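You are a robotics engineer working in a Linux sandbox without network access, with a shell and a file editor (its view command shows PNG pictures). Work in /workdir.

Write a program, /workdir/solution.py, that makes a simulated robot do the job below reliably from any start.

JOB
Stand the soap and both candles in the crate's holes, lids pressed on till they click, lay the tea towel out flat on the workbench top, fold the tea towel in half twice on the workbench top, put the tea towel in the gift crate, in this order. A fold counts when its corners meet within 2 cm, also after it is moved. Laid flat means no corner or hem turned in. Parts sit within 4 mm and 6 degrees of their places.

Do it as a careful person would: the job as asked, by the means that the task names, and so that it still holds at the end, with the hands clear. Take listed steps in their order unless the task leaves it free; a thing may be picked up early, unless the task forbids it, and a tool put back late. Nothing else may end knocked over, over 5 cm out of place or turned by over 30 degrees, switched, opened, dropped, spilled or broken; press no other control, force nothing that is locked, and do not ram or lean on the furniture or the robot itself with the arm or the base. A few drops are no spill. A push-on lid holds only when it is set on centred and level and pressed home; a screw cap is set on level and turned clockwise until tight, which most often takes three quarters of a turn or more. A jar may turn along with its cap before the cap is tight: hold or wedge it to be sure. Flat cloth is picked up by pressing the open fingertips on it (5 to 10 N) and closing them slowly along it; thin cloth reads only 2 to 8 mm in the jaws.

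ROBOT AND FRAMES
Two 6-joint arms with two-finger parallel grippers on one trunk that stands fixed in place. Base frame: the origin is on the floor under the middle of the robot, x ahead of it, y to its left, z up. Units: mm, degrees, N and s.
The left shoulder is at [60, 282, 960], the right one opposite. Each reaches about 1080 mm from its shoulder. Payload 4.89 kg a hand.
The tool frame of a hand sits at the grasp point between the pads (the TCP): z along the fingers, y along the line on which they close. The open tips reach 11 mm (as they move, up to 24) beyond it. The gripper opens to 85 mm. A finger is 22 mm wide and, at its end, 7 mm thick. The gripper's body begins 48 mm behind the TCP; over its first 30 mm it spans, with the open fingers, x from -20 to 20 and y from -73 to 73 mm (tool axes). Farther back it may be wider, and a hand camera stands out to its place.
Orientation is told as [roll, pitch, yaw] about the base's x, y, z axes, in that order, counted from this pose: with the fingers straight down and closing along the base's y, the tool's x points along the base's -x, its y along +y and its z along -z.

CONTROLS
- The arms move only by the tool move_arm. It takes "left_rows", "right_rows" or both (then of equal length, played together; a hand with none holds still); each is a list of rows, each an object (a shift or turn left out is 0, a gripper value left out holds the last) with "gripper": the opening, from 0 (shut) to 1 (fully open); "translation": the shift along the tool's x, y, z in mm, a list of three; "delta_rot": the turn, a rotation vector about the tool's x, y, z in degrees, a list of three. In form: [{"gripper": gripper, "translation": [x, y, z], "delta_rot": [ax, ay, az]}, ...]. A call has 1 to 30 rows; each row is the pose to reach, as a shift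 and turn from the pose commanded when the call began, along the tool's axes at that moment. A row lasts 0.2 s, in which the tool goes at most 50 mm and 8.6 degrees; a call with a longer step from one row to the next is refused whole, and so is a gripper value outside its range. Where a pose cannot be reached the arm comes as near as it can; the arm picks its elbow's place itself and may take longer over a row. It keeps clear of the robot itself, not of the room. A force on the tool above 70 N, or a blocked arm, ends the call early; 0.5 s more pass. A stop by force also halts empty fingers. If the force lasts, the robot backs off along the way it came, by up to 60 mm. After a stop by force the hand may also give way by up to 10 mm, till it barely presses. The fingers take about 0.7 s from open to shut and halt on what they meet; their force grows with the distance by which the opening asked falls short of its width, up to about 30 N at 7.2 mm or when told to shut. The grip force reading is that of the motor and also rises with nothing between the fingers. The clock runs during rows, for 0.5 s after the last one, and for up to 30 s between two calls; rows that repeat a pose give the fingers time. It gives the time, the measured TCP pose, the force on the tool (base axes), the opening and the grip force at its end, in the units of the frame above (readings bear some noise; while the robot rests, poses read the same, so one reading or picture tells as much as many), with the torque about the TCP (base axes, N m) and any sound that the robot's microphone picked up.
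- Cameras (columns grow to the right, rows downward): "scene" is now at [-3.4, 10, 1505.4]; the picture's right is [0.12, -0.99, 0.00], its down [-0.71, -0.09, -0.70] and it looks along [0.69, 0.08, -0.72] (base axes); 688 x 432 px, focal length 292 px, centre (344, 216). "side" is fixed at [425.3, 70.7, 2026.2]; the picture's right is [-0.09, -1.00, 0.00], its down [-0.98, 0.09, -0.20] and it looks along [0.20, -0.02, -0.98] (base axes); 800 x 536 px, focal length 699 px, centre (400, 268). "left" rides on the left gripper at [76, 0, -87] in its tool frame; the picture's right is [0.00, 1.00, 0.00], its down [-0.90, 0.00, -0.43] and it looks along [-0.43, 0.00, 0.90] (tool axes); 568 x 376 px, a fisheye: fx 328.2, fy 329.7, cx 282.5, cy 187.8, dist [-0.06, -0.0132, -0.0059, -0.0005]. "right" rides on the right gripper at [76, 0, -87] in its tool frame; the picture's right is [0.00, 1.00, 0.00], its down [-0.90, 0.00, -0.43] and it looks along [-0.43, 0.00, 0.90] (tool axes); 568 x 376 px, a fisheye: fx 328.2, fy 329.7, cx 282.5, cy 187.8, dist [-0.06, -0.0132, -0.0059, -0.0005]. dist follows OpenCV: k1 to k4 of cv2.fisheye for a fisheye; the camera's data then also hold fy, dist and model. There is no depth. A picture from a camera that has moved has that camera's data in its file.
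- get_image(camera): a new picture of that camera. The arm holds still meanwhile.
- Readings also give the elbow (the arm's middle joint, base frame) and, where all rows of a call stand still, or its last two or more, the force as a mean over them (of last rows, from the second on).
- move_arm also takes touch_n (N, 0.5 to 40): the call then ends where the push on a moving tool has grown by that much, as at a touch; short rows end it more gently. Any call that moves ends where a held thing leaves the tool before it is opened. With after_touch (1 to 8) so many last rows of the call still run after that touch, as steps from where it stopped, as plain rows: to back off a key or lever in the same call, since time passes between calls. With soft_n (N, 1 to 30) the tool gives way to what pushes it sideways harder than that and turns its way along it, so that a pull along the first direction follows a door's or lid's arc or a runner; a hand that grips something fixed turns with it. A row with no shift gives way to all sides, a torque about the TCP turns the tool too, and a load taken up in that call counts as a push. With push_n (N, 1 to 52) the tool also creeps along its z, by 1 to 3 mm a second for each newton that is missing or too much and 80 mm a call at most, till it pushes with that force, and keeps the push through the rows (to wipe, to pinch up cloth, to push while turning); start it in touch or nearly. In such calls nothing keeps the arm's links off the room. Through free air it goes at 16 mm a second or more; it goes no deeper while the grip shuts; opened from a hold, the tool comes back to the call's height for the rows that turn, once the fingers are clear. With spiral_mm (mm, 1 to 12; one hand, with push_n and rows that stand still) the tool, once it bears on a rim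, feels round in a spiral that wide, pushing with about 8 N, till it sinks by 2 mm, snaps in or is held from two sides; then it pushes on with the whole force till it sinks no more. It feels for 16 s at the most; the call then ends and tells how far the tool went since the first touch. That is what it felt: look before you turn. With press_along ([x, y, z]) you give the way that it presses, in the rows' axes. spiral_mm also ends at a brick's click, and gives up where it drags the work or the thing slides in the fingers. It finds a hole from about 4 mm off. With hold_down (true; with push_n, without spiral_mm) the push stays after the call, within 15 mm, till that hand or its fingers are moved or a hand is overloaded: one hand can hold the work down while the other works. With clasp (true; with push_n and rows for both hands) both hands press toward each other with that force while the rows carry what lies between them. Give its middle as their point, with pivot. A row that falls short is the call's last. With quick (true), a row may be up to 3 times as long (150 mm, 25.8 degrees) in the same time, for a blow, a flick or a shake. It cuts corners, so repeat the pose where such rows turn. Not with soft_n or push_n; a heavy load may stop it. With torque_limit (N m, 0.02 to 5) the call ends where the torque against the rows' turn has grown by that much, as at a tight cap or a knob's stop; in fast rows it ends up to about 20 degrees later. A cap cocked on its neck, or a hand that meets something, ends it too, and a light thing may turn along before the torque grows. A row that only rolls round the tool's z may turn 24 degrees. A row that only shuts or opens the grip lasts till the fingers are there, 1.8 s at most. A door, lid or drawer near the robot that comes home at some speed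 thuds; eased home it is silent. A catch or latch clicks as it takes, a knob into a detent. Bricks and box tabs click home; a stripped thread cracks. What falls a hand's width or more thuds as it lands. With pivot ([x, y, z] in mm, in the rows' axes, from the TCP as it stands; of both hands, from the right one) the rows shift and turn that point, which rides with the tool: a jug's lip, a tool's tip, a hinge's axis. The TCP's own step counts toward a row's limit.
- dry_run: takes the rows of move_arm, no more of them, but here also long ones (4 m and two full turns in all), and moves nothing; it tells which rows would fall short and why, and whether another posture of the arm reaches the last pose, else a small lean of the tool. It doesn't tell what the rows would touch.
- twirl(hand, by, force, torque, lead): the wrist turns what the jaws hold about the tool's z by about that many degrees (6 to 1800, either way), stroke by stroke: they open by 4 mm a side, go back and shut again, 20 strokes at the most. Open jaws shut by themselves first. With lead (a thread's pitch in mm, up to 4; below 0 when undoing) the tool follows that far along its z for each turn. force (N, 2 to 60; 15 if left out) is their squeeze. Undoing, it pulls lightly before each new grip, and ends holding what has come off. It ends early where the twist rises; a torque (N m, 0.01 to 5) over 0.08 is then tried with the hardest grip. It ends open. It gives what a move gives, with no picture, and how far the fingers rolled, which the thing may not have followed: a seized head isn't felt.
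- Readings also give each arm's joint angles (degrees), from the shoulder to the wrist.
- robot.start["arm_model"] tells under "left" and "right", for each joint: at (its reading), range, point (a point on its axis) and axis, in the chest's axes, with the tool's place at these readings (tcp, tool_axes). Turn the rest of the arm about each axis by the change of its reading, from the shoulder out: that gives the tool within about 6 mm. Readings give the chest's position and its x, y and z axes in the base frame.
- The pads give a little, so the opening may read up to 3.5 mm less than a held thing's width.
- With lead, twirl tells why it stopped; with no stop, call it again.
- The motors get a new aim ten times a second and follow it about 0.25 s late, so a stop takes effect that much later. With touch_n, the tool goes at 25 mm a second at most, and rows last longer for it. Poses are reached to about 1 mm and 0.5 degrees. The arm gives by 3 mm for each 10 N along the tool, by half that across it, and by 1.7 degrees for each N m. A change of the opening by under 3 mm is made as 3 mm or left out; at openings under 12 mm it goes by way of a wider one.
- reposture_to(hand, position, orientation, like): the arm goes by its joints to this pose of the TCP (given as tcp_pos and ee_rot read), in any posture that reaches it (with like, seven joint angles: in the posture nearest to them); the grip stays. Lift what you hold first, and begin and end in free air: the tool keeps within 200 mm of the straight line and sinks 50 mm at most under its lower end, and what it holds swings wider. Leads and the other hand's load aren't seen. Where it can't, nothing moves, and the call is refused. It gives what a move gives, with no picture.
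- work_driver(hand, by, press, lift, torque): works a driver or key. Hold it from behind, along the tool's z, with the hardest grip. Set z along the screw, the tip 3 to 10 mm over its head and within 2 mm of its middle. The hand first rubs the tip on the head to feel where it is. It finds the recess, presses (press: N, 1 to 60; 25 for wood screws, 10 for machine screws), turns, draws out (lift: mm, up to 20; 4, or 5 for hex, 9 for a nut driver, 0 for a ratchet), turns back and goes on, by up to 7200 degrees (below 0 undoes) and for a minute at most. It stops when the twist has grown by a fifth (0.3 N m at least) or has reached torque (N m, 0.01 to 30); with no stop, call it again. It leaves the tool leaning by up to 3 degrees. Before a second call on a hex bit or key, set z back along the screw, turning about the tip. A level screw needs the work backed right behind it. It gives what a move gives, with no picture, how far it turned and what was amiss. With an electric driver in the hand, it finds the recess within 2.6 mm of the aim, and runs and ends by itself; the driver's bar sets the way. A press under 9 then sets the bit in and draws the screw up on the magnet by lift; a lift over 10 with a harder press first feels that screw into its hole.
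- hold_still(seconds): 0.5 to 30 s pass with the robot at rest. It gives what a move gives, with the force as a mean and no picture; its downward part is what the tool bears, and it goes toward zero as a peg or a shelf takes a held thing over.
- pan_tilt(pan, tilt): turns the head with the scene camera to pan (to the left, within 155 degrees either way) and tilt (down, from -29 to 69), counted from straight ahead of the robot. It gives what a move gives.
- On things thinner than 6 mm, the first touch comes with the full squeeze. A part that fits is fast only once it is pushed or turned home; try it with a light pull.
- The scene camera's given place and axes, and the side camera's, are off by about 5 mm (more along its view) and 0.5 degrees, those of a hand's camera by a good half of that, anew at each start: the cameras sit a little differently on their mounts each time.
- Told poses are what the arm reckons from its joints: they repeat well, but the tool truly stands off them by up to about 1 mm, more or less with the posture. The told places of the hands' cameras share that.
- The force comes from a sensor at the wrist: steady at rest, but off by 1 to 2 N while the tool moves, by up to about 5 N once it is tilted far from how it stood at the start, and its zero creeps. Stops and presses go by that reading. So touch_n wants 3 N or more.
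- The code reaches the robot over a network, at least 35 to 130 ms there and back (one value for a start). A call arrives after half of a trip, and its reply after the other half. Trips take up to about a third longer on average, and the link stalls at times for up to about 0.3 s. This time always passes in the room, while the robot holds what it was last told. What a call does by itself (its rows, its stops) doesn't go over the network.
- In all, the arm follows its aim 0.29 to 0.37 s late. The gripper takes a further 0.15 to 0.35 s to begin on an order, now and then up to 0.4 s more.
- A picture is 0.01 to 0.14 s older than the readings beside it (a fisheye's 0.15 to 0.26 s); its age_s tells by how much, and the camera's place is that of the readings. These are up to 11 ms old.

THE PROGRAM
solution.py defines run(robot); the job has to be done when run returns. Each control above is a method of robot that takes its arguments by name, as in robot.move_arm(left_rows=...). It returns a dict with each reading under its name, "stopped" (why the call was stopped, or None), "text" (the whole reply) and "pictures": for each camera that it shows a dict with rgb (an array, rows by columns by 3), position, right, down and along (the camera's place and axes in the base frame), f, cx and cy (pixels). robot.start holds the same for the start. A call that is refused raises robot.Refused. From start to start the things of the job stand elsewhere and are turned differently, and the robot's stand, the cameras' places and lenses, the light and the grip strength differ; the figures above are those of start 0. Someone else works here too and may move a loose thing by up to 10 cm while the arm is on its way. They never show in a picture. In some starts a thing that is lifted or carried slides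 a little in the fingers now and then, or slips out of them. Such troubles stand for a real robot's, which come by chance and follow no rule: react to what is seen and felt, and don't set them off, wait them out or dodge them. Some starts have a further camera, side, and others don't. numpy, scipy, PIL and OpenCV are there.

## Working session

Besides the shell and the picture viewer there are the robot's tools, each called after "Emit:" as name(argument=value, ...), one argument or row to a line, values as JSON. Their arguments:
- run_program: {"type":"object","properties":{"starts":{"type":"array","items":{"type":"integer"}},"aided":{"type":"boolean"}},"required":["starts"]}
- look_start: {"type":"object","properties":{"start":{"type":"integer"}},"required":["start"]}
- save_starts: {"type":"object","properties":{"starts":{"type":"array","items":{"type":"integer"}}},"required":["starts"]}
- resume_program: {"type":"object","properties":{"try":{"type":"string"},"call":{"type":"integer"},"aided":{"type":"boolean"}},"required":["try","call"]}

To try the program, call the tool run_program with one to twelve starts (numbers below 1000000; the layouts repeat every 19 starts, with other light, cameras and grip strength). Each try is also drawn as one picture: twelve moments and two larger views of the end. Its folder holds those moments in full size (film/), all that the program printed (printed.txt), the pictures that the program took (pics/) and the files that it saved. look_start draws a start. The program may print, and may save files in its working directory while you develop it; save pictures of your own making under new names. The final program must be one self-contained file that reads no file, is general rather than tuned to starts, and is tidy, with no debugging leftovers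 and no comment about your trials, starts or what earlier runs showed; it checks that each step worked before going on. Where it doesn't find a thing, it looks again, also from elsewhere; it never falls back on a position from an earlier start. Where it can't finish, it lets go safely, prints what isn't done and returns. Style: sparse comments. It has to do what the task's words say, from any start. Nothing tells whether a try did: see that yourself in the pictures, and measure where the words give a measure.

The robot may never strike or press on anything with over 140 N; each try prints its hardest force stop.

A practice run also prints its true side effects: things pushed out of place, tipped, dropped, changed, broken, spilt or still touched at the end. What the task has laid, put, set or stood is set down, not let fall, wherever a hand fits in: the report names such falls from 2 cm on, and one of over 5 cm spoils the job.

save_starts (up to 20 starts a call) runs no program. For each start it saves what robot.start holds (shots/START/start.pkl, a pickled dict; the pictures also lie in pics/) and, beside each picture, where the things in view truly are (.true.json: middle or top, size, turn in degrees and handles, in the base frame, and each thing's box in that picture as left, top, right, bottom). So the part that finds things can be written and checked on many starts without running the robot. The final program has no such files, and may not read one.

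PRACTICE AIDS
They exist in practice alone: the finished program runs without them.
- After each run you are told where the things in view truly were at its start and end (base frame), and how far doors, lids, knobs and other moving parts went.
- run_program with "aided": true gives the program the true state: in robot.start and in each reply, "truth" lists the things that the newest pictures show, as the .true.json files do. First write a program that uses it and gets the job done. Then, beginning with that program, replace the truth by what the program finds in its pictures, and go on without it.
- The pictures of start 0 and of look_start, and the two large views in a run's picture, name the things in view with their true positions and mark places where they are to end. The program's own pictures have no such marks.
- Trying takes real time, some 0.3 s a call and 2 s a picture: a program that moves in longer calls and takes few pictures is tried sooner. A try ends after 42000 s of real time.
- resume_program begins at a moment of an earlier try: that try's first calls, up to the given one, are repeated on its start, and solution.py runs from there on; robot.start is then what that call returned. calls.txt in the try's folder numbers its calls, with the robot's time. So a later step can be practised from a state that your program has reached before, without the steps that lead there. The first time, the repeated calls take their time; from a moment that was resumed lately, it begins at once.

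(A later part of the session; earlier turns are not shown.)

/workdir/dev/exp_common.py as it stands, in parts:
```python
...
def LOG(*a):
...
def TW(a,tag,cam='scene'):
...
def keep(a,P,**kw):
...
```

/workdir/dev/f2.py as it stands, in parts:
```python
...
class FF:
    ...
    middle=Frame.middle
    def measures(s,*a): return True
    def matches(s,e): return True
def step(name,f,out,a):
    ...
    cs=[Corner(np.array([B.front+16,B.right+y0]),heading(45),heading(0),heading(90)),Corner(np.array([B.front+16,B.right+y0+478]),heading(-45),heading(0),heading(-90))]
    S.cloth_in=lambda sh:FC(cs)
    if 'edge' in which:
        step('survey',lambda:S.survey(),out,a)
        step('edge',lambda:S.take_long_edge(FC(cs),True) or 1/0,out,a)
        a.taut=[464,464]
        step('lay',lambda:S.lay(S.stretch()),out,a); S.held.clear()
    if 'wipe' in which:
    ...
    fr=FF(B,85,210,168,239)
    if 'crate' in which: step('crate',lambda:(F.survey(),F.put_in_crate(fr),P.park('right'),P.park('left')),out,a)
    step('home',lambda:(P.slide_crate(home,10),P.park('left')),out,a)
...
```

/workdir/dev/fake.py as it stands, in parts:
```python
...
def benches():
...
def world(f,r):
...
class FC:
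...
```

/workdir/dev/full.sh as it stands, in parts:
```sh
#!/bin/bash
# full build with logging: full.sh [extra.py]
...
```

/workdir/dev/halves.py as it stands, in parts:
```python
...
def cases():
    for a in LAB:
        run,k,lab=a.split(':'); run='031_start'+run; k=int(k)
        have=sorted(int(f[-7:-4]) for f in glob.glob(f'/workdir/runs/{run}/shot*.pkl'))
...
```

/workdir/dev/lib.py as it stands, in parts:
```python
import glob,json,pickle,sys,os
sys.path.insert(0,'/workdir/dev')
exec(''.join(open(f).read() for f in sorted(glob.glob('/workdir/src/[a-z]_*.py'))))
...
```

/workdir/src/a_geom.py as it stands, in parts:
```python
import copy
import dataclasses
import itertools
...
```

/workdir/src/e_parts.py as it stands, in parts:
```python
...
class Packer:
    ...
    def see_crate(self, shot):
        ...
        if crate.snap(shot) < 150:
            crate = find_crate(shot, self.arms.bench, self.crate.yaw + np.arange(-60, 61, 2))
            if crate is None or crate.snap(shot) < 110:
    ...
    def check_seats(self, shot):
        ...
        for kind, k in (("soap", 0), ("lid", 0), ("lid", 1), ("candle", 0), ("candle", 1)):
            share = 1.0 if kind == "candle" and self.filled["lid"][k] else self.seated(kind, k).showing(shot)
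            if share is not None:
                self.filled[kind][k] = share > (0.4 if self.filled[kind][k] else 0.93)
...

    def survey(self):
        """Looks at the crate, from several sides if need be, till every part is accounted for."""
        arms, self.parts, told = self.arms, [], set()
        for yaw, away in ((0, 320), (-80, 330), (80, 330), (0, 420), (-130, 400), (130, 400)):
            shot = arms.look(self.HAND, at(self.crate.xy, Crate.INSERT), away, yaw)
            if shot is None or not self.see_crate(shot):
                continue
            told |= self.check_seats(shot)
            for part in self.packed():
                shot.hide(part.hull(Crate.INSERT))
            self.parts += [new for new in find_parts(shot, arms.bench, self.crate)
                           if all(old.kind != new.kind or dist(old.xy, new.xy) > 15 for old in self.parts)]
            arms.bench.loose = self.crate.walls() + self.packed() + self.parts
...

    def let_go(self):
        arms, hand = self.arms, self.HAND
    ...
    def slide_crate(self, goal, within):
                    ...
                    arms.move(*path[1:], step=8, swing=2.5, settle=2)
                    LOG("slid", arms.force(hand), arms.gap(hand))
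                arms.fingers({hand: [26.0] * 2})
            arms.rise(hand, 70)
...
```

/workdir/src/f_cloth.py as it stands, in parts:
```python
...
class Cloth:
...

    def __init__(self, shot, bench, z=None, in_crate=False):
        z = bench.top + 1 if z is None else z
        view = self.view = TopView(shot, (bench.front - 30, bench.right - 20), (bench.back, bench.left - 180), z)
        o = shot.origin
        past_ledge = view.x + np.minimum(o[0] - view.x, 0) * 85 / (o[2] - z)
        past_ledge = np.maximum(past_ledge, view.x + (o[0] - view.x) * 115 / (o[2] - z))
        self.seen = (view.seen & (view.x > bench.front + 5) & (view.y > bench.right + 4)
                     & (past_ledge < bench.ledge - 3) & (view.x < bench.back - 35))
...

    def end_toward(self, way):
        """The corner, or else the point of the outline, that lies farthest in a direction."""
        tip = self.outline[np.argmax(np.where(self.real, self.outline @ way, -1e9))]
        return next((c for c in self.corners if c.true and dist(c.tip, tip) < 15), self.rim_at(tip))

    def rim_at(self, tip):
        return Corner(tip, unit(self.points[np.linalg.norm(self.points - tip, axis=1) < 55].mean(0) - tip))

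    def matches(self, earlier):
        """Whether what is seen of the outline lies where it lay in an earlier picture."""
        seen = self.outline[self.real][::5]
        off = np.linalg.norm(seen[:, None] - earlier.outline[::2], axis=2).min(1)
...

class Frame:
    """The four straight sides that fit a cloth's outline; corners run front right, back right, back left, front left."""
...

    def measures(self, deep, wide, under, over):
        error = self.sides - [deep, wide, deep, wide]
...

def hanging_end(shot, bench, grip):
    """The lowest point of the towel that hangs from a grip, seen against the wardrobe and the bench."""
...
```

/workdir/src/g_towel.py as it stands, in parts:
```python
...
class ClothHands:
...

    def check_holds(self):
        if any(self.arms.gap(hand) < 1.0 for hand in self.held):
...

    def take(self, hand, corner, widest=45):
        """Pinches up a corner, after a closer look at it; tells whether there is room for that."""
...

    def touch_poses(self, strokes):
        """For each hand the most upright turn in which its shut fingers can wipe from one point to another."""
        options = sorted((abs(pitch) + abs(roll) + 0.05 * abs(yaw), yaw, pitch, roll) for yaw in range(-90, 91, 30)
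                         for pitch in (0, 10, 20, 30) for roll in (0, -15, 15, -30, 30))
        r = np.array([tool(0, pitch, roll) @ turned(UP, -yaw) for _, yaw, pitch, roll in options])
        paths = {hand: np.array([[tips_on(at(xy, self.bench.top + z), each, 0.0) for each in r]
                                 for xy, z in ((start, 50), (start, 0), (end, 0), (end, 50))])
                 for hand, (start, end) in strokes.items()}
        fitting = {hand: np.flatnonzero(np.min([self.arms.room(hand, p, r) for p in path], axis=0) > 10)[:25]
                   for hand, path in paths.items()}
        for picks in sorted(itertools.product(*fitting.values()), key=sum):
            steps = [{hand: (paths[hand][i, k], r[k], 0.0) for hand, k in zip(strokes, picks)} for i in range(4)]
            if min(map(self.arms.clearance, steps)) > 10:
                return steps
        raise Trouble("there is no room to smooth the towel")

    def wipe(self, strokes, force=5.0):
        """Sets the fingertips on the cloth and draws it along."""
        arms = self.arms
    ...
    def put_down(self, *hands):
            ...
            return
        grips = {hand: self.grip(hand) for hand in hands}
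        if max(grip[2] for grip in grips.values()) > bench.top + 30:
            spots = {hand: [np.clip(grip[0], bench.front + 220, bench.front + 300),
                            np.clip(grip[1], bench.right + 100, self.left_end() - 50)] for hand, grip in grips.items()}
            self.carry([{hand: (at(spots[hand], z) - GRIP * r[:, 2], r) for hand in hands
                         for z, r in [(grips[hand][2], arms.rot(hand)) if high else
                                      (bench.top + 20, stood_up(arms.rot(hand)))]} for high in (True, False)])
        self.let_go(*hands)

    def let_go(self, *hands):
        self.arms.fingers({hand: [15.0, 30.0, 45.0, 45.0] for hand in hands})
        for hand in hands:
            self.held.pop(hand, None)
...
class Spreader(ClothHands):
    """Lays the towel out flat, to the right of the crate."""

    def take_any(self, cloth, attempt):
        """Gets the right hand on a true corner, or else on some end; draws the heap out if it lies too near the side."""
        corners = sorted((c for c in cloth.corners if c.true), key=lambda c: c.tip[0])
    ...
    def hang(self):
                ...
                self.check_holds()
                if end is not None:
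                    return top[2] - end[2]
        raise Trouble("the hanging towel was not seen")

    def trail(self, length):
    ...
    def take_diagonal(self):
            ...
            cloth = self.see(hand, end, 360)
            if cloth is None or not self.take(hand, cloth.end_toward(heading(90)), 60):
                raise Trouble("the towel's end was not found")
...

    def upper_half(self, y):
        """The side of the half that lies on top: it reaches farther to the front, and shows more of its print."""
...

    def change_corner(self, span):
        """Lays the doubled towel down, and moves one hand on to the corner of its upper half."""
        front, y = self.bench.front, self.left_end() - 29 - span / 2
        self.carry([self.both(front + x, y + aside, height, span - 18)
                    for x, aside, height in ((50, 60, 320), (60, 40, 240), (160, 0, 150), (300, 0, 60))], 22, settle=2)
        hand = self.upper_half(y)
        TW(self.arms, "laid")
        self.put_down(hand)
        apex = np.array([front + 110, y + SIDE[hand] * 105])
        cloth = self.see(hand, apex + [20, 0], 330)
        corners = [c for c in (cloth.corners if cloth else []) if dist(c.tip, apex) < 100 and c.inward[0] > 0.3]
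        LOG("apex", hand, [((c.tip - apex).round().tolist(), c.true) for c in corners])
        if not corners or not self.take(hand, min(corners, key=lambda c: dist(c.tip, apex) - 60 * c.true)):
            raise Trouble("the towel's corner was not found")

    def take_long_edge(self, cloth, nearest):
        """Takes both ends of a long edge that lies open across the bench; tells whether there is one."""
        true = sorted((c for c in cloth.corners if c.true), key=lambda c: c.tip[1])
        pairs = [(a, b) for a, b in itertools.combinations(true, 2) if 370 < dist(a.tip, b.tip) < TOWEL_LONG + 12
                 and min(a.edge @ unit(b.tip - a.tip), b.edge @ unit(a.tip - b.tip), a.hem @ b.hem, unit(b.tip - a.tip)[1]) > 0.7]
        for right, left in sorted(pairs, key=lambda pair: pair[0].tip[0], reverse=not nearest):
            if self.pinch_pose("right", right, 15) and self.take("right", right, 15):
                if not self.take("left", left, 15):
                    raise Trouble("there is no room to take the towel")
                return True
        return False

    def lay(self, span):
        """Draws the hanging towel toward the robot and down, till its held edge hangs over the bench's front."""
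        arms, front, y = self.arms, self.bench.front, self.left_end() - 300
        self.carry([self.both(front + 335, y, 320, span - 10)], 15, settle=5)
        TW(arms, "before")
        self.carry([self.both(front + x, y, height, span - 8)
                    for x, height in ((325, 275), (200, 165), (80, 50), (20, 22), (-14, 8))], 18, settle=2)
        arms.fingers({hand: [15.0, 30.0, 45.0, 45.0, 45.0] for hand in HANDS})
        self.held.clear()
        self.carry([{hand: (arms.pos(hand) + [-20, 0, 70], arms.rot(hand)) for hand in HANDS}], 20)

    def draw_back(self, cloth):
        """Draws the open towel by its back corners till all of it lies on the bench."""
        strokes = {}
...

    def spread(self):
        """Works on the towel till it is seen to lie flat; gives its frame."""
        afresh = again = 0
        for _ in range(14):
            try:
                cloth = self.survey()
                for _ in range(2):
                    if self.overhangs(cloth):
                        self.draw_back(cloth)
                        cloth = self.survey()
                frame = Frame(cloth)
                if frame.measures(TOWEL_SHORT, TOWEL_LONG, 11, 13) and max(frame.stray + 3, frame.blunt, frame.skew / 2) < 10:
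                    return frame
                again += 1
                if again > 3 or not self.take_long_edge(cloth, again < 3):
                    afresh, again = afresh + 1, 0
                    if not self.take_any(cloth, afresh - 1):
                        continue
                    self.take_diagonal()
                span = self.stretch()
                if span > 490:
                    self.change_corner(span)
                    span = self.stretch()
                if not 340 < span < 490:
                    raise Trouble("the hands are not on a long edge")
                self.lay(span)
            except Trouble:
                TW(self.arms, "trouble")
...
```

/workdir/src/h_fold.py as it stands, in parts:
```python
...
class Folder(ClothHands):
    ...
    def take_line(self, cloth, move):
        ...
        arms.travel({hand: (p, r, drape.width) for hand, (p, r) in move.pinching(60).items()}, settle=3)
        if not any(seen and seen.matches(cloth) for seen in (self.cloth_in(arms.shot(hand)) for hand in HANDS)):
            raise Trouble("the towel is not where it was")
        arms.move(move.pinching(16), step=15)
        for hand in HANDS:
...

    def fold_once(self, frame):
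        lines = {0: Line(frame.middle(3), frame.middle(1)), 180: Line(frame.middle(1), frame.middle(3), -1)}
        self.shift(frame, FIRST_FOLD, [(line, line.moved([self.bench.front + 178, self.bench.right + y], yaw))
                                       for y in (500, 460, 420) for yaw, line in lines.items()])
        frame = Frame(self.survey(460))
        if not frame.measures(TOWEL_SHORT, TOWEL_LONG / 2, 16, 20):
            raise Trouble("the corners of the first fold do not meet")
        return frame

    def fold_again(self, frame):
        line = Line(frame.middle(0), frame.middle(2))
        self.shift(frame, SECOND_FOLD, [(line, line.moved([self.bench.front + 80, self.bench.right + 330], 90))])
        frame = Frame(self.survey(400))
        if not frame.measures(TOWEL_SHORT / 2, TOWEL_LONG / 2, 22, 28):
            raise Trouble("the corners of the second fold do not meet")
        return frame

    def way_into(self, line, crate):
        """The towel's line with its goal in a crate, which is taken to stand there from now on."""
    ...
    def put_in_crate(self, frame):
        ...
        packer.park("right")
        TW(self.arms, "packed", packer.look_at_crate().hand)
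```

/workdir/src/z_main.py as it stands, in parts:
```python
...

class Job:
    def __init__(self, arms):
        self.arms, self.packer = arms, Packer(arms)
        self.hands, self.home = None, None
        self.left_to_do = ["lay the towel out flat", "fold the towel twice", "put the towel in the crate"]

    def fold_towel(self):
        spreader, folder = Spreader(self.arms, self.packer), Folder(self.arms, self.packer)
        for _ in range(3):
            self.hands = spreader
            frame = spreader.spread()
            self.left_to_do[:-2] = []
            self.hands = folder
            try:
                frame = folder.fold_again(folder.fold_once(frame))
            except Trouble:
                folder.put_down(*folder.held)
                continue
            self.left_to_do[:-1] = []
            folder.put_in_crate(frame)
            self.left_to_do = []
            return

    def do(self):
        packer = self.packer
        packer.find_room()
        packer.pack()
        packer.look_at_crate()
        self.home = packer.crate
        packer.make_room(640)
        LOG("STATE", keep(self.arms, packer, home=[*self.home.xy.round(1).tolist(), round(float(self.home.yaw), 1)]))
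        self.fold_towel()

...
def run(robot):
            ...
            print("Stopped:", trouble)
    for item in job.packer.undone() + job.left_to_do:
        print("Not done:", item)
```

```bash
cd /workdir/dev; cat > /tmp/sv.py <<'E'
import sys; sys.path.insert(0,'/workdir/dev')
from fake import *
M=np.array([[0,1,0],[-.9025,0,-.4307],[-.4307,0,.9025]]).T
def synth(a,hand):
    p,r=a.pose(hand); A=r@M
    d=dict(rgb=np.zeros((376,568,3),np.uint8),position=p+r@CAMERA_AT,right=A[:,0],down=A[:,1],along=A[:,2],f=328.2,fy=329.7,cx=282.5,cy=187.8,model='fisheye',dist=[-0.06,-0.0132,-0.0059,-0.0005])
    return Shot(d,{h:a.pose(h) for h in HANDS},{h:0. for h in HANDS},hand)
for ax,away in ((190,520),(170,520),(170,560),(160,600)):
    out=[]
    for f,r in benches():
        B,a,P=world(f,r); P.park('left'); a.shot=lambda h:synth(a,h)
        sh=a.look('right',[f+ax,r+350,740],away,0,15,gap=0.)
        if sh is None: out.append(None); continue
        v=TopView(sh,(f-60,r+90),(f+400,r+600),741,2.)
        ok=v.seen.all(1); xs=v.x[ok,0]-f
        out.append((int(xs.min()),int(xs.max()),round(math.degrees(math.acos(-sh.axes[2,2])))))
    print(ax,away,str(out).replace(' ',''))
E
python3 /tmp/sv.py
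```

```text
Traceback (most recent call last):
  File "/tmp/sv.py", line 10, in <module>
    for f,r in benches():
               ~~~~~~~^^
  File "/workdir/dev/fake.py", line 26, in benches
    return sorted({(round(true_bench(s).front),round(true_bench(s).right)) for s in range(19)})
                          ~~~~~~~~~~^^^
  File "/workdir/dev/lib.py", line 11, in true_bench
    b=[t for t in things(s%19) if t['name']=='workbench top'][0]['top']
      ~~~~~~~~~~~~~~~~~~~~~~~~~~~~~~~~~~~~~~~~~~~~~~~~~~~~~~~^^^
IndexError: list index out of range
```

```bash
cd /workdir; head -12 dev/room.py; python3 /tmp/sv.py
```

```text
import json,glob,numpy as np,cv2
def things(s):
    T=[]
    for f in glob.glob(f'shots/{s}/pics/*.true.json'): T+=json.load(open(f))['things']
    return T
def rect(c,a,w,h):
    u=np.array([np.cos(np.radians(a)),np.sin(np.radians(a))]);v=np.array([-u[1],u[0]])
    return np.array([c+i*w/2*u+j*h/2*v for i,j in((1,1),(-1,1),(-1,-1),(1,-1))])
def sep(P,Q):
    best=-1e9
    for A,B in((P,Q),(Q,P)):
        for i in range(4):
190 520 [(8,350,24),(8,350,24),(8,350,24),(8,350,24),(8,350,24),(8,350,24),(8,350,24),(8,350,24),(8,350,24),(8,350,24),(8,350,24),(8,350,24)]
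170 520 [(-12,330,24),(-12,330,24),(-12,330,24),(-12,330,24),(-12,330,24),(-12,330,24),(-12,330,24),(-12,330,24),(-12,330,24),(-12,330,24),(-12,330,24),(-12,330,24)]
170 560 [(-26,342,24),(-26,342,24),(-26,342,24),(-26,342,24),(-26,342,24),(-26,342,24),(-26,342,24),(-26,342,24),(-26,342,24),(-26,342,24),(-26,342,24),(-26,342,24)]
160 600 [(-50,346,24),(-50,346,24),(-50,346,24),(-50,346,24),(-50,346,24),(-50,346,24),(-50,346,24),(-50,346,24),(-50,346,24),(-50,346,24),(-50,346,24),(-50,346,24)]
```

```bash
cd /workdir; python3 - <<'E'
def sub(path, pairs):
    s=open(path).read()
    for a,b in pairs:
        if isinstance(a,tuple):
            i=s.index(a[0]); j=s.index(a[1],i) if a[1] else len(s); s=s[:i]+b+s[j:]
        else:
            assert s.count(a)==1,(path,a,s.count(a)); s=s.replace(a,b)
    open(path,'w').write(s)
open('dev/sub.py','w').write('''def sub(path, pairs):
    s=open(path).read()
    for a,b in pairs:
        if isinstance(a,tuple):
            i=s.index(a[0]); j=s.index(a[1],i) if a[1] else len(s); s=s[:i]+b+s[j:]
        else:
            assert s.count(a)==1,(path,a,s.count(a)); s=s.replace(a,b)
    open(path,'w').write(s)
''')
sub('src/f_cloth.py',[
('''    def __init__(self, shot, bench, z=None, in_crate=False):
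        z = bench.top + 1 if z is None else z
        view = self.view = TopView(shot, (bench.front - 30, bench.right - 20), (bench.back, bench.left - 180), z)
        o = shot.origin
        past_ledge = view.x + np.minimum(o[0] - view.x, 0) * 85 / (o[2] - z)
        past_ledge = np.maximum(past_ledge, view.x + (o[0] - view.x) * 115 / (o[2] - z))
''','''    def __init__(self, shot, bench):
        self.extent = (bench.front - 30, bench.right - 20), (bench.back, bench.left - 180), bench.top + 1
        view = self.view = TopView(shot, *self.extent)
        lean = (shot.origin[0] - view.x) / (shot.origin[2] - view.z)
        past_ledge = view.x + np.maximum(85 * lean, 115 * lean)
'''),
(('    def matches(self','class Frame'),'''    def edges_in(self, shot):
        """For the points of the outline that a later picture shows, whether there is still an edge."""
        view = TopView(shot, *self.extent)
        logs = view.logs(1.5)
        out = normal((np.roll(self.outline, 5, 0) - np.roll(self.outline, -5, 0)).T).T
        out *= 1 if self.covers(self.outline - out).mean() > 0.5 else -1
        pairs = np.array([self.outline - out, self.outline + out])
        lit = view.seen & (logs[..., 1] > np.median(logs[..., 1][view.seen]) - 0.9)
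        inside, outside = view.sample(logs[..., 1] - logs[..., 2], pairs)
        return (outside > inside + 0.07)[self.real & (view.sample(lit, pairs) > 0.99).all(0) & (pairs[1, :, 0] > view.low[0] + 33)]

    def tips(self, y):
        """Where it reaches farthest to the front, on either side of y."""
        rim = self.outline[self.real]
        return {hand: rim[np.argmin(rim[:, 0] + 1000 * (SIDE[hand] * (rim[:, 1] - y) < 50))] for hand in HANDS}

    def upper_tip(self, tips):
        """Of two overlapping halves, the upper one's edge runs on past their notch as a faint dark line."""
        right, left = tips["right"], tips["left"]
        rim = self.outline[(self.outline[:, 1] >= right[1]) & (self.outline[:, 1] <= left[1])
                           & (self.outline[:, 0] < max(right[0], left[0]) + 120)]
        notch = max(rim, key=lambda p: (p - right) @ normal(right - left), default=right)
        dark = cv2.morphologyEx(self.view.logs(1.0)[..., 0], cv2.MORPH_BLACKHAT, disc(5)).clip(0, 0.06)
        dark[grown(self.red > 0.1, 2) | grown(~(self.mask & self.seen), 4)] = 0

        def score(tip):
            ways = [heading(bearing(notch - tip) + turn) for turn in range(-14, 15, 2)]
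            lines = [notch + off * normal(way) + np.arange(10, 150, 2)[:, None] * way for way in ways for off in range(-8, 9, 2)]
            return self.view.sample(dark, lines).mean(1).max() - 1e-4 * tip[0]

        return max(HANDS, key=lambda hand: score(tips[hand]))


'''),
('''        tip = self.outline[np.argmax(np.where(self.real, self.outline @ way, -1e9))]
        return next((c for c in self.corners if c.true and dist(c.tip, tip) < 15), self.rim_at(tip))
''','''        tip = self.outline[np.argmax(np.where(self.real, self.outline @ way, -1e9))]
        return self.corner_near(tip, within)

    def corner_near(self, xy, within):
        """The nearest true corner, or else the nearest point of the outline."""
        near = [c for c in self.corners if c.true and dist(c.tip, xy) < within]
        tip = self.outline[np.argmin(np.linalg.norm(self.outline - xy, axis=1))]
        return min(near, key=lambda c: dist(c.tip, xy), default=self.rim_at(tip))
'''),
('def end_toward(self, way):','def end_toward(self, way, within=15):'),
('''        return Corner(tip, unit(self.points[np.linalg.norm(self.points - tip, axis=1) < 55].mean(0) - tip))''',
 '''        return Corner(tip, unit((self.points[np.linalg.norm(self.points - tip, axis=1) < 55] - tip).sum(0)))'''),
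])
sub('src/g_towel.py',[
(('    def survey(self','    def check_holds'),'''    def survey(self):
        """Looks over the free part of the bench, and from other places if the towel is not seen."""
        front, right = self.bench.front, self.bench.right
        for hand, y, away in (("right", self.left_end() - 290, 560), ("right", right + 220, 480), ("left", right + 480, 520)):
            self.packer.park(OTHER[hand])
            cloth = self.see(hand, (front + 176, y), away, spread=15)
            if cloth:
                TW(self.arms, "survey", hand)
                return cloth
        raise Trouble("the towel was not found")

'''),
(('    def take(self','    def touch_poses'),'''    def look_closer(self, hand, corner):
        """The corner as the hand sees it from right above; the same one, if that is no news."""
        cloth = self.cloth_in(self.arms.shot(hand))
        if cloth is None:
            return corner
        seen = cloth.corner_near(corner.tip, 25)
        LOG("take", hand, corner.tip - [self.bench.front, self.bench.right], corner.true, seen.true, seen.tip - corner.tip)
        if dist(seen.tip, corner.tip) > 30:
            raise Trouble("the towel is not where it was")
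        if not seen.true or seen.inward @ corner.inward < 0.5:
            return corner
        return corner if corner.true and dist(seen.tip, corner.tip) < 3 and seen.edge @ corner.edge > 0.98 else seen

    def take(self, hand, corner, widest=45):
        """Pinches up a corner; tells whether there is room for that."""
        arms = self.arms
        for attempt in range(4):
            pose = self.pinch_pose(hand, corner, widest)
            if pose is None:
                LOG("no pose", corner.tip - [self.bench.front, self.bench.right], corner.inward)
                return False
            p, r, width, turn = pose
            arms.travel({hand: (p + 60 * UP, r, width)}, settle=3)
            aimed, corner = corner, self.look_closer(hand, corner)
            if corner is not aimed and attempt < 2:
                continue
            arms.move({hand: (p + 6 * UP, r)}, step=15)
            arms.fingers({hand: [width] * 4 + list(np.linspace(width, 0, 9)[1:])}, push_n=7 + attempt)
            LOG("pinched", hand, width, turn, round(angle_between(r, stood_up(r))), arms.gap(hand))
            if arms.gap(hand) >= 1.0:
                self.held[hand] = turn
                return True
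            arms.rise(hand, 50)
        raise Trouble("the towel could not be pinched")

'''),
(('    def touch_poses','    def wipe'),'''    def touch_poses(self, strokes):
        """For each hand the most upright turn in which its shut fingers can wipe from one point to another."""
        options = sorted((abs(pitch) + abs(roll) + 0.05 * abs(yaw), yaw, pitch, roll) for yaw in range(-90, 91, 30)
                         for pitch in (0, 10, 20, 30) for roll in (0, -15, 15, -30, 30))
        r = np.array([tool(0, pitch, roll) @ turned(UP, -yaw) for _, yaw, pitch, roll in options])
        for inward in (0, 30, 60):
            paths = {hand: np.array([[tips_on(at(xy - [0, SIDE[hand] * inward], self.bench.top + z), each, 0.0) for each in r]
                                     for xy, z in ((start, 50), (start, 0), (end, 0), (end, 50))])
                     for hand, (start, end) in strokes.items()}
            fitting = {hand: np.flatnonzero(np.min([self.arms.room(hand, p, r) for p in path], axis=0) > 10)[:25]
                       for hand, path in paths.items()}
            for picks in sorted(itertools.product(*fitting.values()), key=sum):
                steps = [{hand: (paths[hand][i, k], r[k], 0.0) for hand, k in zip(strokes, picks)} for i in range(4)]
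                if min(map(self.arms.clearance, steps)) > 10:
                    return steps
        raise Trouble("there is no room to smooth the towel")

'''),
(('        grips = {hand: self.grip(hand) for hand in hands}','    def let_go'),'''        grips = {hand: self.grip(hand) for hand in hands}
        if max(grip[2] for grip in grips.values()) > bench.top + 30:
            spots = {hand: [np.clip(grip[0], bench.front + 220, bench.front + 290),
                            np.clip(grip[1], bench.right + 100, self.left_end() - 50)] for hand, grip in grips.items()}
            for high in (True, False):
                with contextlib.suppress(Trouble):
                    self.carry([{hand: (at(spots[hand], z) - GRIP * r[:, 2], r) for hand in hands
                                 for z, r in [(grips[hand][2], arms.rot(hand)) if high else
                                              (bench.top + 20, stood_up(arms.rot(hand)))]}])
        self.let_go(*hands)

'''),
('''                if end is not None:
                    return top[2] - end[2]
        raise Trouble("the hanging towel was not seen")
''','''                if end is not None:
                    return top[2] - end[2]
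        return TOWEL_LONG
'''),
('cloth.end_toward(heading(90)), 60)','cloth.end_toward(heading(90), 150), 60)'),
(('    def upper_half','    def draw_back'),'''    def change_corner(self, span):
        """Lays the doubled towel down, and moves one hand on to the corner of its upper half."""
        front, y = self.bench.front, self.left_end() - 29 - max(span, 480) / 2
        self.carry([self.both(front + x, y + aside, height, span - 18)
                    for x, aside, height in ((50, 60, 320), (60, 40, 240), (160, 0, 150), (300, 0, 60))], 22, settle=2)
        cloth = self.cloth_in(self.arms.shot("scene"))
        TW(self.arms, "laid")
        if cloth is None or not cloth.real.any():
            raise Trouble("the towel's corners were not seen")
        tips = cloth.tips(y)
        hand = cloth.upper_tip(tips)
        self.put_down(hand)
        cloth = self.see(hand, tips[hand] + [20, 0], 330)
        LOG("apex", hand, tips[hand] - [front, y])
        if cloth is None or not self.take(hand, cloth.corner_near(cloth.tips(y)[hand], 50)):
            raise Trouble("the towel's corner was not found")

    @staticmethod
    def long_edges(cloth):
        """The right and left corners of long edges that lie open across the bench, the front one first."""
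        true = sorted((c for c in cloth.corners if c.true), key=lambda c: c.tip[1])
        return sorted(((a, b) for a, b in itertools.combinations(true, 2) if 370 < dist(a.tip, b.tip) < TOWEL_LONG + 12
                       and min(a.edge @ unit(b.tip - a.tip), b.edge @ unit(a.tip - b.tip), a.hem @ b.hem,
                               unit(b.tip - a.tip)[1]) > 0.7), key=lambda pair: pair[0].tip[0])

    def take_long_edge(self, right, left):
        if max(right.tip[0], left.tip[0]) > self.bench.front + 290:
            spots = {hand: c.tip + 35 * c.edge + 100 * c.hem for hand, c in zip(HANDS, (left, right))}
            self.wipe({hand: (xy, xy - [75, 0]) for hand, xy in spots.items()})
            right, left = [(right, left), *self.long_edges(self.survey())][-1]
        if not (self.take("right", right, 15) and self.take("left", left, 15)):
            raise Trouble("there is no room to take the towel")

    def lay(self, span):
        """Draws the hanging towel toward the robot and down; if it lies open, lets its held edge hang over the front."""
        arms, front, y = self.arms, self.bench.front, self.left_end() - 300
        self.carry([self.both(front + 340, y, 325, span - 10)], 15, settle=5)
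        TW(arms, "before")
        self.carry([self.both(front + x, y, height, span - 8) for x, height in ((295, 280), (190, 165), (80, 50))], 20, settle=2)
        cloth = self.cloth_in(arms.shot("scene"))
        due = cloth and cloth.mask[cloth.seen & (abs(cloth.view.x - front - 215) < 55) & (abs(cloth.view.y - y) < span / 2 - 30)]
        TW(arms, "midlay")
        LOG("open", cloth and (len(due), round(float(due.mean()), 2)))
        if cloth is None or len(due) < 8000 or due.mean() < 0.9:
            return False
        self.carry([self.both(front + x, y, height, span - 8) for x, height in ((20, 22), (-14, 10), (-36, 4))], 18, settle=2)
        arms.fingers({hand: [15.0, 30.0, 45.0, 45.0, 45.0] for hand in HANDS})
        self.held.clear()
        self.carry([{hand: (arms.pos(hand) + [-20, 0, 70], arms.rot(hand)) for hand in HANDS}], 20)
        return True

    def open_out(self):
        """From a hold of both hands, corner by corner till the towel can be laid open."""
        for last in (False, False, True):
            span = self.stretch()
            if 340 < span < 490 and self.lay(span):
                return
            if last or span < 340:
                raise Trouble("the hands are not on a long edge")
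            self.change_corner(span)

'''),
(('    def spread(self',None),'''    def spread(self):
        """Works on the towel till it is seen to lie flat; gives its frame."""
        for _ in range(12):
            cloth = self.survey()
            try:
                for _ in range(3):
                    if self.overhangs(cloth):
                        self.draw_back(cloth)
                        cloth = self.survey()
                frame = Frame(cloth)
                if frame.measures(TOWEL_SHORT, TOWEL_LONG, 9, 13) and max(frame.stray, frame.blunt, frame.skew / 2.5) < 7.5:
                    return frame
                edges = self.long_edges(cloth) if cloth.area > 0.6 * TOWEL_LONG * TOWEL_SHORT else []
                if edges and self.again < 3:
                    self.again += 1
                    self.take_long_edge(*edges[(self.again - 1) % len(edges)])
                else:
                    self.afresh, self.again = self.afresh + 1, 0
                    if not self.take_any(cloth, self.afresh - 1):
                        continue
                    self.take_diagonal()
                self.open_out()
            except Trouble:
                TW(self.arms, "trouble")
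                self.put_down(*self.held)
        raise Trouble("the towel could not be laid flat")
'''),
('''    """Lays the towel out flat, to the right of the crate."""
''','''    """Lays the towel out flat, to the right of the crate."""

    afresh = again = 0
'''),
])
sub('src/a_geom.py',[('import copy\n','import contextlib\nimport copy\n')])
sub('src/e_parts.py',[
('np.arange(-60, 61, 2)','np.arange(-40, 41, 2)'),
('''            share = 1.0 if kind == "candle" and self.filled["lid"][k] else self.seated(kind, k).showing(shot)
''','''            covered = kind == "candle" and self.filled[kind][k] and (self.seated("lid", k).showing(shot) or 0) > 0.3
            share = 1.0 if covered or kind == "candle" and self.filled["lid"][k] else self.seated(kind, k).showing(shot)
'''),
('''                    LOG("slid", arms.force(hand), arms.gap(hand))
''','''                    yaw = crate.yaw + wrap(bearing(arms.rot(hand)[:, 1]) - bearing(r[:, 1]))
                    self.crate = Crate(Crate(arms.pos(hand)[:2], yaw).place(-crate.local(p)), yaw)
                    LOG("slid", arms.force(hand), arms.gap(hand))
'''),
])
E
cat > /tmp/e.py <<'E'
import sys; sys.path.insert(0,'/workdir/dev')
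from lib import *
for run,k0,ks in (('6',283,(288,)),('6',305,(310,311)),('6',327,(331,335)),('5',355,(360,361)),('5',379,(384,385)),('6',262,(288,)),('6',274,(288,))):
    sh,B=saved('031_start'+run,k0); c=Cloth(sh,B)
    for k in ks:
        try: e=c.edges_in(saved('031_start'+run,k)[0]); print(run,k0,k,len(e),e.mean().round(2))
        except FileNotFoundError: pass
from halves import cases
print([ (lab,(lambda c:c.upper_tip(c.tips((sh.poses['left'][0][1]+sh.poses['right'][0][1])/2)))(Cloth(sh,B))[0]) for a,lab,(sh,_),B in cases()])
E
python3 /tmp/e.py
```

```text
6 283 288 473 1.0
6 305 310 420 0.75
6 305 311 374 1.0
6 327 331 392 0.93
6 327 335 435 0.92
5 355 360 662 1.0
5 355 361 478 1.0
5 379 384 447 0.99
6 262 288 372 0.0
6 274 288 377 1.0
[('R', 'r'), ('R', 'r'), ('R', 'r'), ('L', 'l'), ('R', 'r'), ('R', 'r'), ('R', 'r'), ('L', 'l'), ('L', 'l'), ('L', 'l'), ('R', 'r'), ('R', 'r'), ('R', 'r'), ('R', 'r'), ('L', 'l'), ('L', 'l'), ('L', 'l')]
```

```bash
cd /workdir; python3 - <<'E'
import sys; sys.path.insert(0,'dev')
from sub import sub
sub('src/h_fold.py',[
('''        if not any(seen and seen.matches(cloth) for seen in (self.cloth_in(arms.shot(hand)) for hand in HANDS)):
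            raise Trouble("the towel is not where it was")
''','''        edges = np.concatenate([cloth.edges_in(arms.shot(hand)) for hand in HANDS])
        LOG("edges", len(edges), round(float(edges.mean()), 2))
        if edges.sum() < 0.7 * len(edges):
            raise Trouble("the towel is not where it was")
'''),
(('    def fold_once(self','    def way_into'),'''    def fold_once(self, frame):
        lines = {0: Line(frame.middle(3), frame.middle(1)), 180: Line(frame.middle(1), frame.middle(3), -1)}
        self.shift(frame, FIRST_FOLD, [(line, line.moved([self.bench.front + 178, self.bench.right + y], yaw))
                                       for y in (500, 460, 420) for yaw, line in lines.items()])

    def fold_again(self, frame):
        line = Line(frame.middle(0), frame.middle(2))
        self.shift(frame, SECOND_FOLD, [(line, line.moved([self.bench.front + 80, self.bench.right + 330], 90))])

    def folded(self, times):
        """The towel's frame, if it is seen to be folded that often with its corners together."""
        frame = Frame(self.survey(((176, None, 560), (176, 380, 540), (150, 330, 400))[times]))
        good = (frame.is_flat(), frame.measures(TOWEL_SHORT, TOWEL_LONG / 2, 16, 20),
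                frame.measures(TOWEL_SHORT / 2, TOWEL_LONG / 2, 22, 28))[times]
        return frame if good else None

'''),
('''        TW(self.arms, "packed", packer.look_at_crate().hand)
''','''        TW(self.arms, "packed", packer.look_at_crate().hand)
'''),
])
sub('src/g_towel.py',[
(('    def survey(self','            if cloth:'),'''    def survey(self, *views):
        """Looks over the free part of the bench, and from other places if the towel is not seen."""
        front, right = self.bench.front, self.bench.right
        for hand, x, y, away in (*views, ("right", 176, self.left_end() - right - 290, 560), ("right", 176, 220, 480),
                                 ("left", 176, 480, 520)):
            self.packer.park(OTHER[hand])
            cloth = self.see(hand, (front + x, right + y), away, spread=15)
'''),
('if frame.measures(TOWEL_SHORT, TOWEL_LONG, 9, 13) and max(frame.stray, frame.blunt, frame.skew / 2.5) < 7.5:','if frame.shows(0):'),
])
sub('src/h_fold.py',[
(('    def folded(self','    def way_into'),'''    def folded(self, times):
        """The towel's frame, if it is seen to be folded that often with its corners together."""
        frame = Frame(self.survey(*[("right", 150, 330, 400)] * (times == 2)))
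        return frame if frame.shows(times) else None

''')])
sub('src/f_cloth.py',[
(('    def measures(self','def hanging_end'),'''    def shows(self, folds):
        """Whether this is the towel folded that often, with no hem or corner turned in or standing out."""
        deep, wide, under, over, ragged = ((TOWEL_SHORT, TOWEL_LONG, 9, 13, 7.5), (TOWEL_SHORT, TOWEL_LONG / 2, 12, 16, 16),
                                           (TOWEL_SHORT / 2, TOWEL_LONG / 2, 22, 28, 22))[folds]
        error = self.sides - [deep, wide, deep, wide]
        LOG("frame", self.corners[0] - [self.cloth.view.low[0] + 30, self.cloth.view.low[1] + 20], self.sides, "skew", self.skew, "stray", self.stray, "blunt", self.blunt)
        return -under < error.min() and error.max() < over and max(self.stray, self.blunt, self.skew / 2.5) < ragged


''')])
sub('src/z_main.py',[
(('class Job','    def do(self'),'''class Job:
    STEPS = ["lay the towel out flat", "fold the towel once", "fold the towel again", "put the towel in the crate"]

    def __init__(self, arms):
        self.arms, self.packer = arms, Packer(arms)
        self.hands, self.home, self.done = None, None, 0

    def fold_towel(self):
        """Takes the steps in turn, each from a look that shows the last one done; else it begins anew."""
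        spreader, folder = Spreader(self.arms, self.packer), Folder(self.arms, self.packer)
        frame, failures = None, 0
        while self.done < len(self.STEPS) and failures < 8:
            self.hands = folder if self.done else spreader
            try:
                if self.done:
                    (folder.fold_once, folder.fold_again, folder.put_in_crate)[self.done - 1](frame)
                else:
                    self.packer.park("right")
                    self.packer.look_at_crate()
                    self.packer.make_room(640)
                    LOG("STATE", keep(self.arms, self.packer, home=[*self.home.xy.round(1).tolist(), round(float(self.home.yaw), 1)]))
                    frame = spreader.spread()
                self.done += 1
            except Trouble:
                failures += 1 if self.done else 3
                self.hands.put_down(*self.hands.held)
            if self.hands is folder and self.done < len(self.STEPS):
                frame = folder.folded(self.done - 1)
                if frame is None:
                    self.done, failures = 0, failures + 1

'''),
('''        packer.make_room(640)
        LOG("STATE", keep(self.arms, packer, home=[*self.home.xy.round(1).tolist(), round(float(self.home.yaw), 1)]))
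        self.fold_towel()''','''        self.fold_towel()'''),
('job.packer.undone() + job.left_to_do','job.packer.undone() + job.STEPS[job.done:]'),
])
E
python3 - <<'E'
import sys; sys.path.insert(0,'/workdir/dev')
from sub import sub
sub('/workdir/dev/f2.py',[
("    def measures(s,*a): return True\n    def matches(s,e): return True","    def shows(s,*a): return True\n    def edges_in(s,e): return np.ones(9,bool)"),
("S.take_long_edge(FC(cs),True) or 1/0","S.take_long_edge(*cs)"),
("step('lay',lambda:S.lay(S.stretch()),out,a)","step('lay',lambda:S.lay(S.stretch()) or 1/0,out,a)"),
("(F.survey(),F.put_in_crate(fr)","(F.survey(('right',150,330,400)),F.put_in_crate(fr)"),
("    S.cloth_in=lambda sh:FC(cs)","    FC.view=type('V',(),dict(x=np.full(9000,B.front+215),y=np.full(9000,B.right+le-300))); FC.mask=FC.seen=np.ones(9000,bool); FC.corner_near=lambda s,xy,w:min(s.corners,key=lambda c:dist(c.tip,xy))\n    S.cloth_in=lambda sh:FC(cs)"),
])
E
STEPS=edge,lay,wipe,crate bash dev/par.sh dev/f2.py
```

```text
 0 568 -530 room 18(0s) survey 60(0s) edge 32(0s) lay 22(1s) wipe 16(0s) crate 18(4s) home 18(0s) [(bring,array([0.,0.])),(line,90,(0,0),(0,0),(36,0,(0,-10)))]
 1 518 -380 room 18(1s) survey 20(0s) edge 44(0s) lay 20(1s) wipe 16(0s) crate 12(6s) home 18(1s) [(bring,array([0.,-50.])),(line,90,(0,0),(0,0),(36,35,(0,0)))]
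 2 418 -580 room 17(1s) survey 60(0s) edge 21(0s) lay 21(1s) wipe 16(0s) crate 12(1s) home 17(1s) [(bring,array([0.,0.])),(line,90,(0,0),(0,0),(12,35,(0,0)))]
 3 468 -480 room 31(0s) survey 57(0s) edge 22(0s) lay 20(1s) wipe 16(0s) crate 12(2s) home 31(0s) [(bring,array([0.,0.])),(line,90,(0,0),(0,0),(12,35,(0,0)))]
 4 518 -480 room 83(0s) survey 59(0s) edge 28(0s) lay 22(1s) wipe 16(0s) crate 20(3s) home 21(0s) [(bring,array([0.,0.])),(line,90,(0,0),(0,0),(36,0,(0,-10)))]
 5 518 -480 room 33(1s) survey 58(0s) edge 22(0s) lay 20(1s) wipe 16(0s) crate 12(2s) home 33(1s) [(bring,array([0.,0.])),(line,90,(0,0),(0,0),(24,35,(0,0)))]
 6 418 -430 room 18(0s) survey 28(0s) edge 47(0s) lay 22(1s) wipe 16(0s) crate 16(3s) home 18(0s) [(bring,array([0.,0.])),(line,90,(0,0),(0,0),(36,0,(0,0)))]
 7 418 -530 room 18(0s) survey 60(0s) edge 37(0s) lay 22(1s) wipe 16(0s) crate 18(3s) home 18(0s) [(bring,array([0.,0.])),(line,90,(0,0),(0,0),(24,0,(0,0)))]
 8 518 -480 room 17(0s) survey 58(0s) edge 22(0s) lay 20(1s) wipe 16(0s) crate 18(4s) home 17(0s) [(bring,array([0.,0.])),(line,90,(0,0),(0,0),(36,0,(0,-10)))]
 9 468 -480 room 18(1s) survey 57(0s) edge 22(0s) lay 20(1s) wipe 16(0s) crate 12(2s) home 18(1s) [(bring,array([0.,0.])),(line,90,(0,0),(0,0),(12,35,(0,0)))]
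10 418 -480 room 84(0s) survey 56(0s) edge 27(0s) lay 22(1s) wipe 16(0s) crate 21(2s) home 31(0s) [(bring,array([0.,0.])),(line,90,(0,0),(0,0),(12,25,(0,0)))]
11 468 -380 room 18(0s) survey 17(0s) edge 43(0s) lay 22(1s) wipe 11(0s) crate 17(6s) home 18(0s) [(bring,array([0.,-50.])),(line,90,(0,0),(0,0),(36,0,(0,-10)))]
12 418 -480 room 18(0s) survey 55(0s) edge 22(0s) lay 21(1s) wipe 16(0s) crate 18(3s) home 18(0s) [(bring,array([0.,0.])),(line,90,(0,0),(0,0),(24,0,(0,0)))]
13 418 -380 room 18(0s) survey 32(0s) edge 42(0s) lay 22(1s) wipe 10(0s) crate 12(2s) home 18(0s) [(bring,array([0.,0.])),(line,90,(0,0),(0,0),(24,35,(0,0)))]
14 418 -430 room 18(0s) survey 28(0s) edge 47(0s) lay 22(1s) wipe 16(0s) crate 16(3s) home 18(0s) [(bring,array([0.,0.])),(line,90,(0,0),(0,0),(36,0,(0,0)))]
15 468 -480 room 18(1s) survey 57(0s) edge 22(0s) lay 20(1s) wipe 16(0s) crate 12(1s) home 18(1s) [(bring,array([0.,0.])),(line,90,(0,0),(0,0),(12,35,(0,0)))]
16 568 -480 room 83(0s) survey 61(0s) edge 28(0s) lay 22(1s) wipe 16(0s) crate 12(1s) home 31(0s) [(bring,array([0.,0.])),(line,90,(0,0),(0,0),(36,35,(0,0)))]
17 468 -530 room 18(0s) survey 60(0s) edge 35(0s) lay 22(1s) wipe 16(0s) crate 12(2s) home 18(0s) [(bring,array([0.,0.])),(line,90,(0,0),(0,0),(12,35,(0,0)))]
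18 418 -530 room 52(1s) survey 75(0s) edge 37(0s) lay 22(1s) wipe 16(0s) crate 21(2s) home 52(1s) [(bring,array([0.,0.])),(line,90,(0,0),(0,0),(0,25,(0,0)))]
```

```bash
cd /workdir; bash dev/full.sh
```

```text
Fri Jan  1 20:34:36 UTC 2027
```

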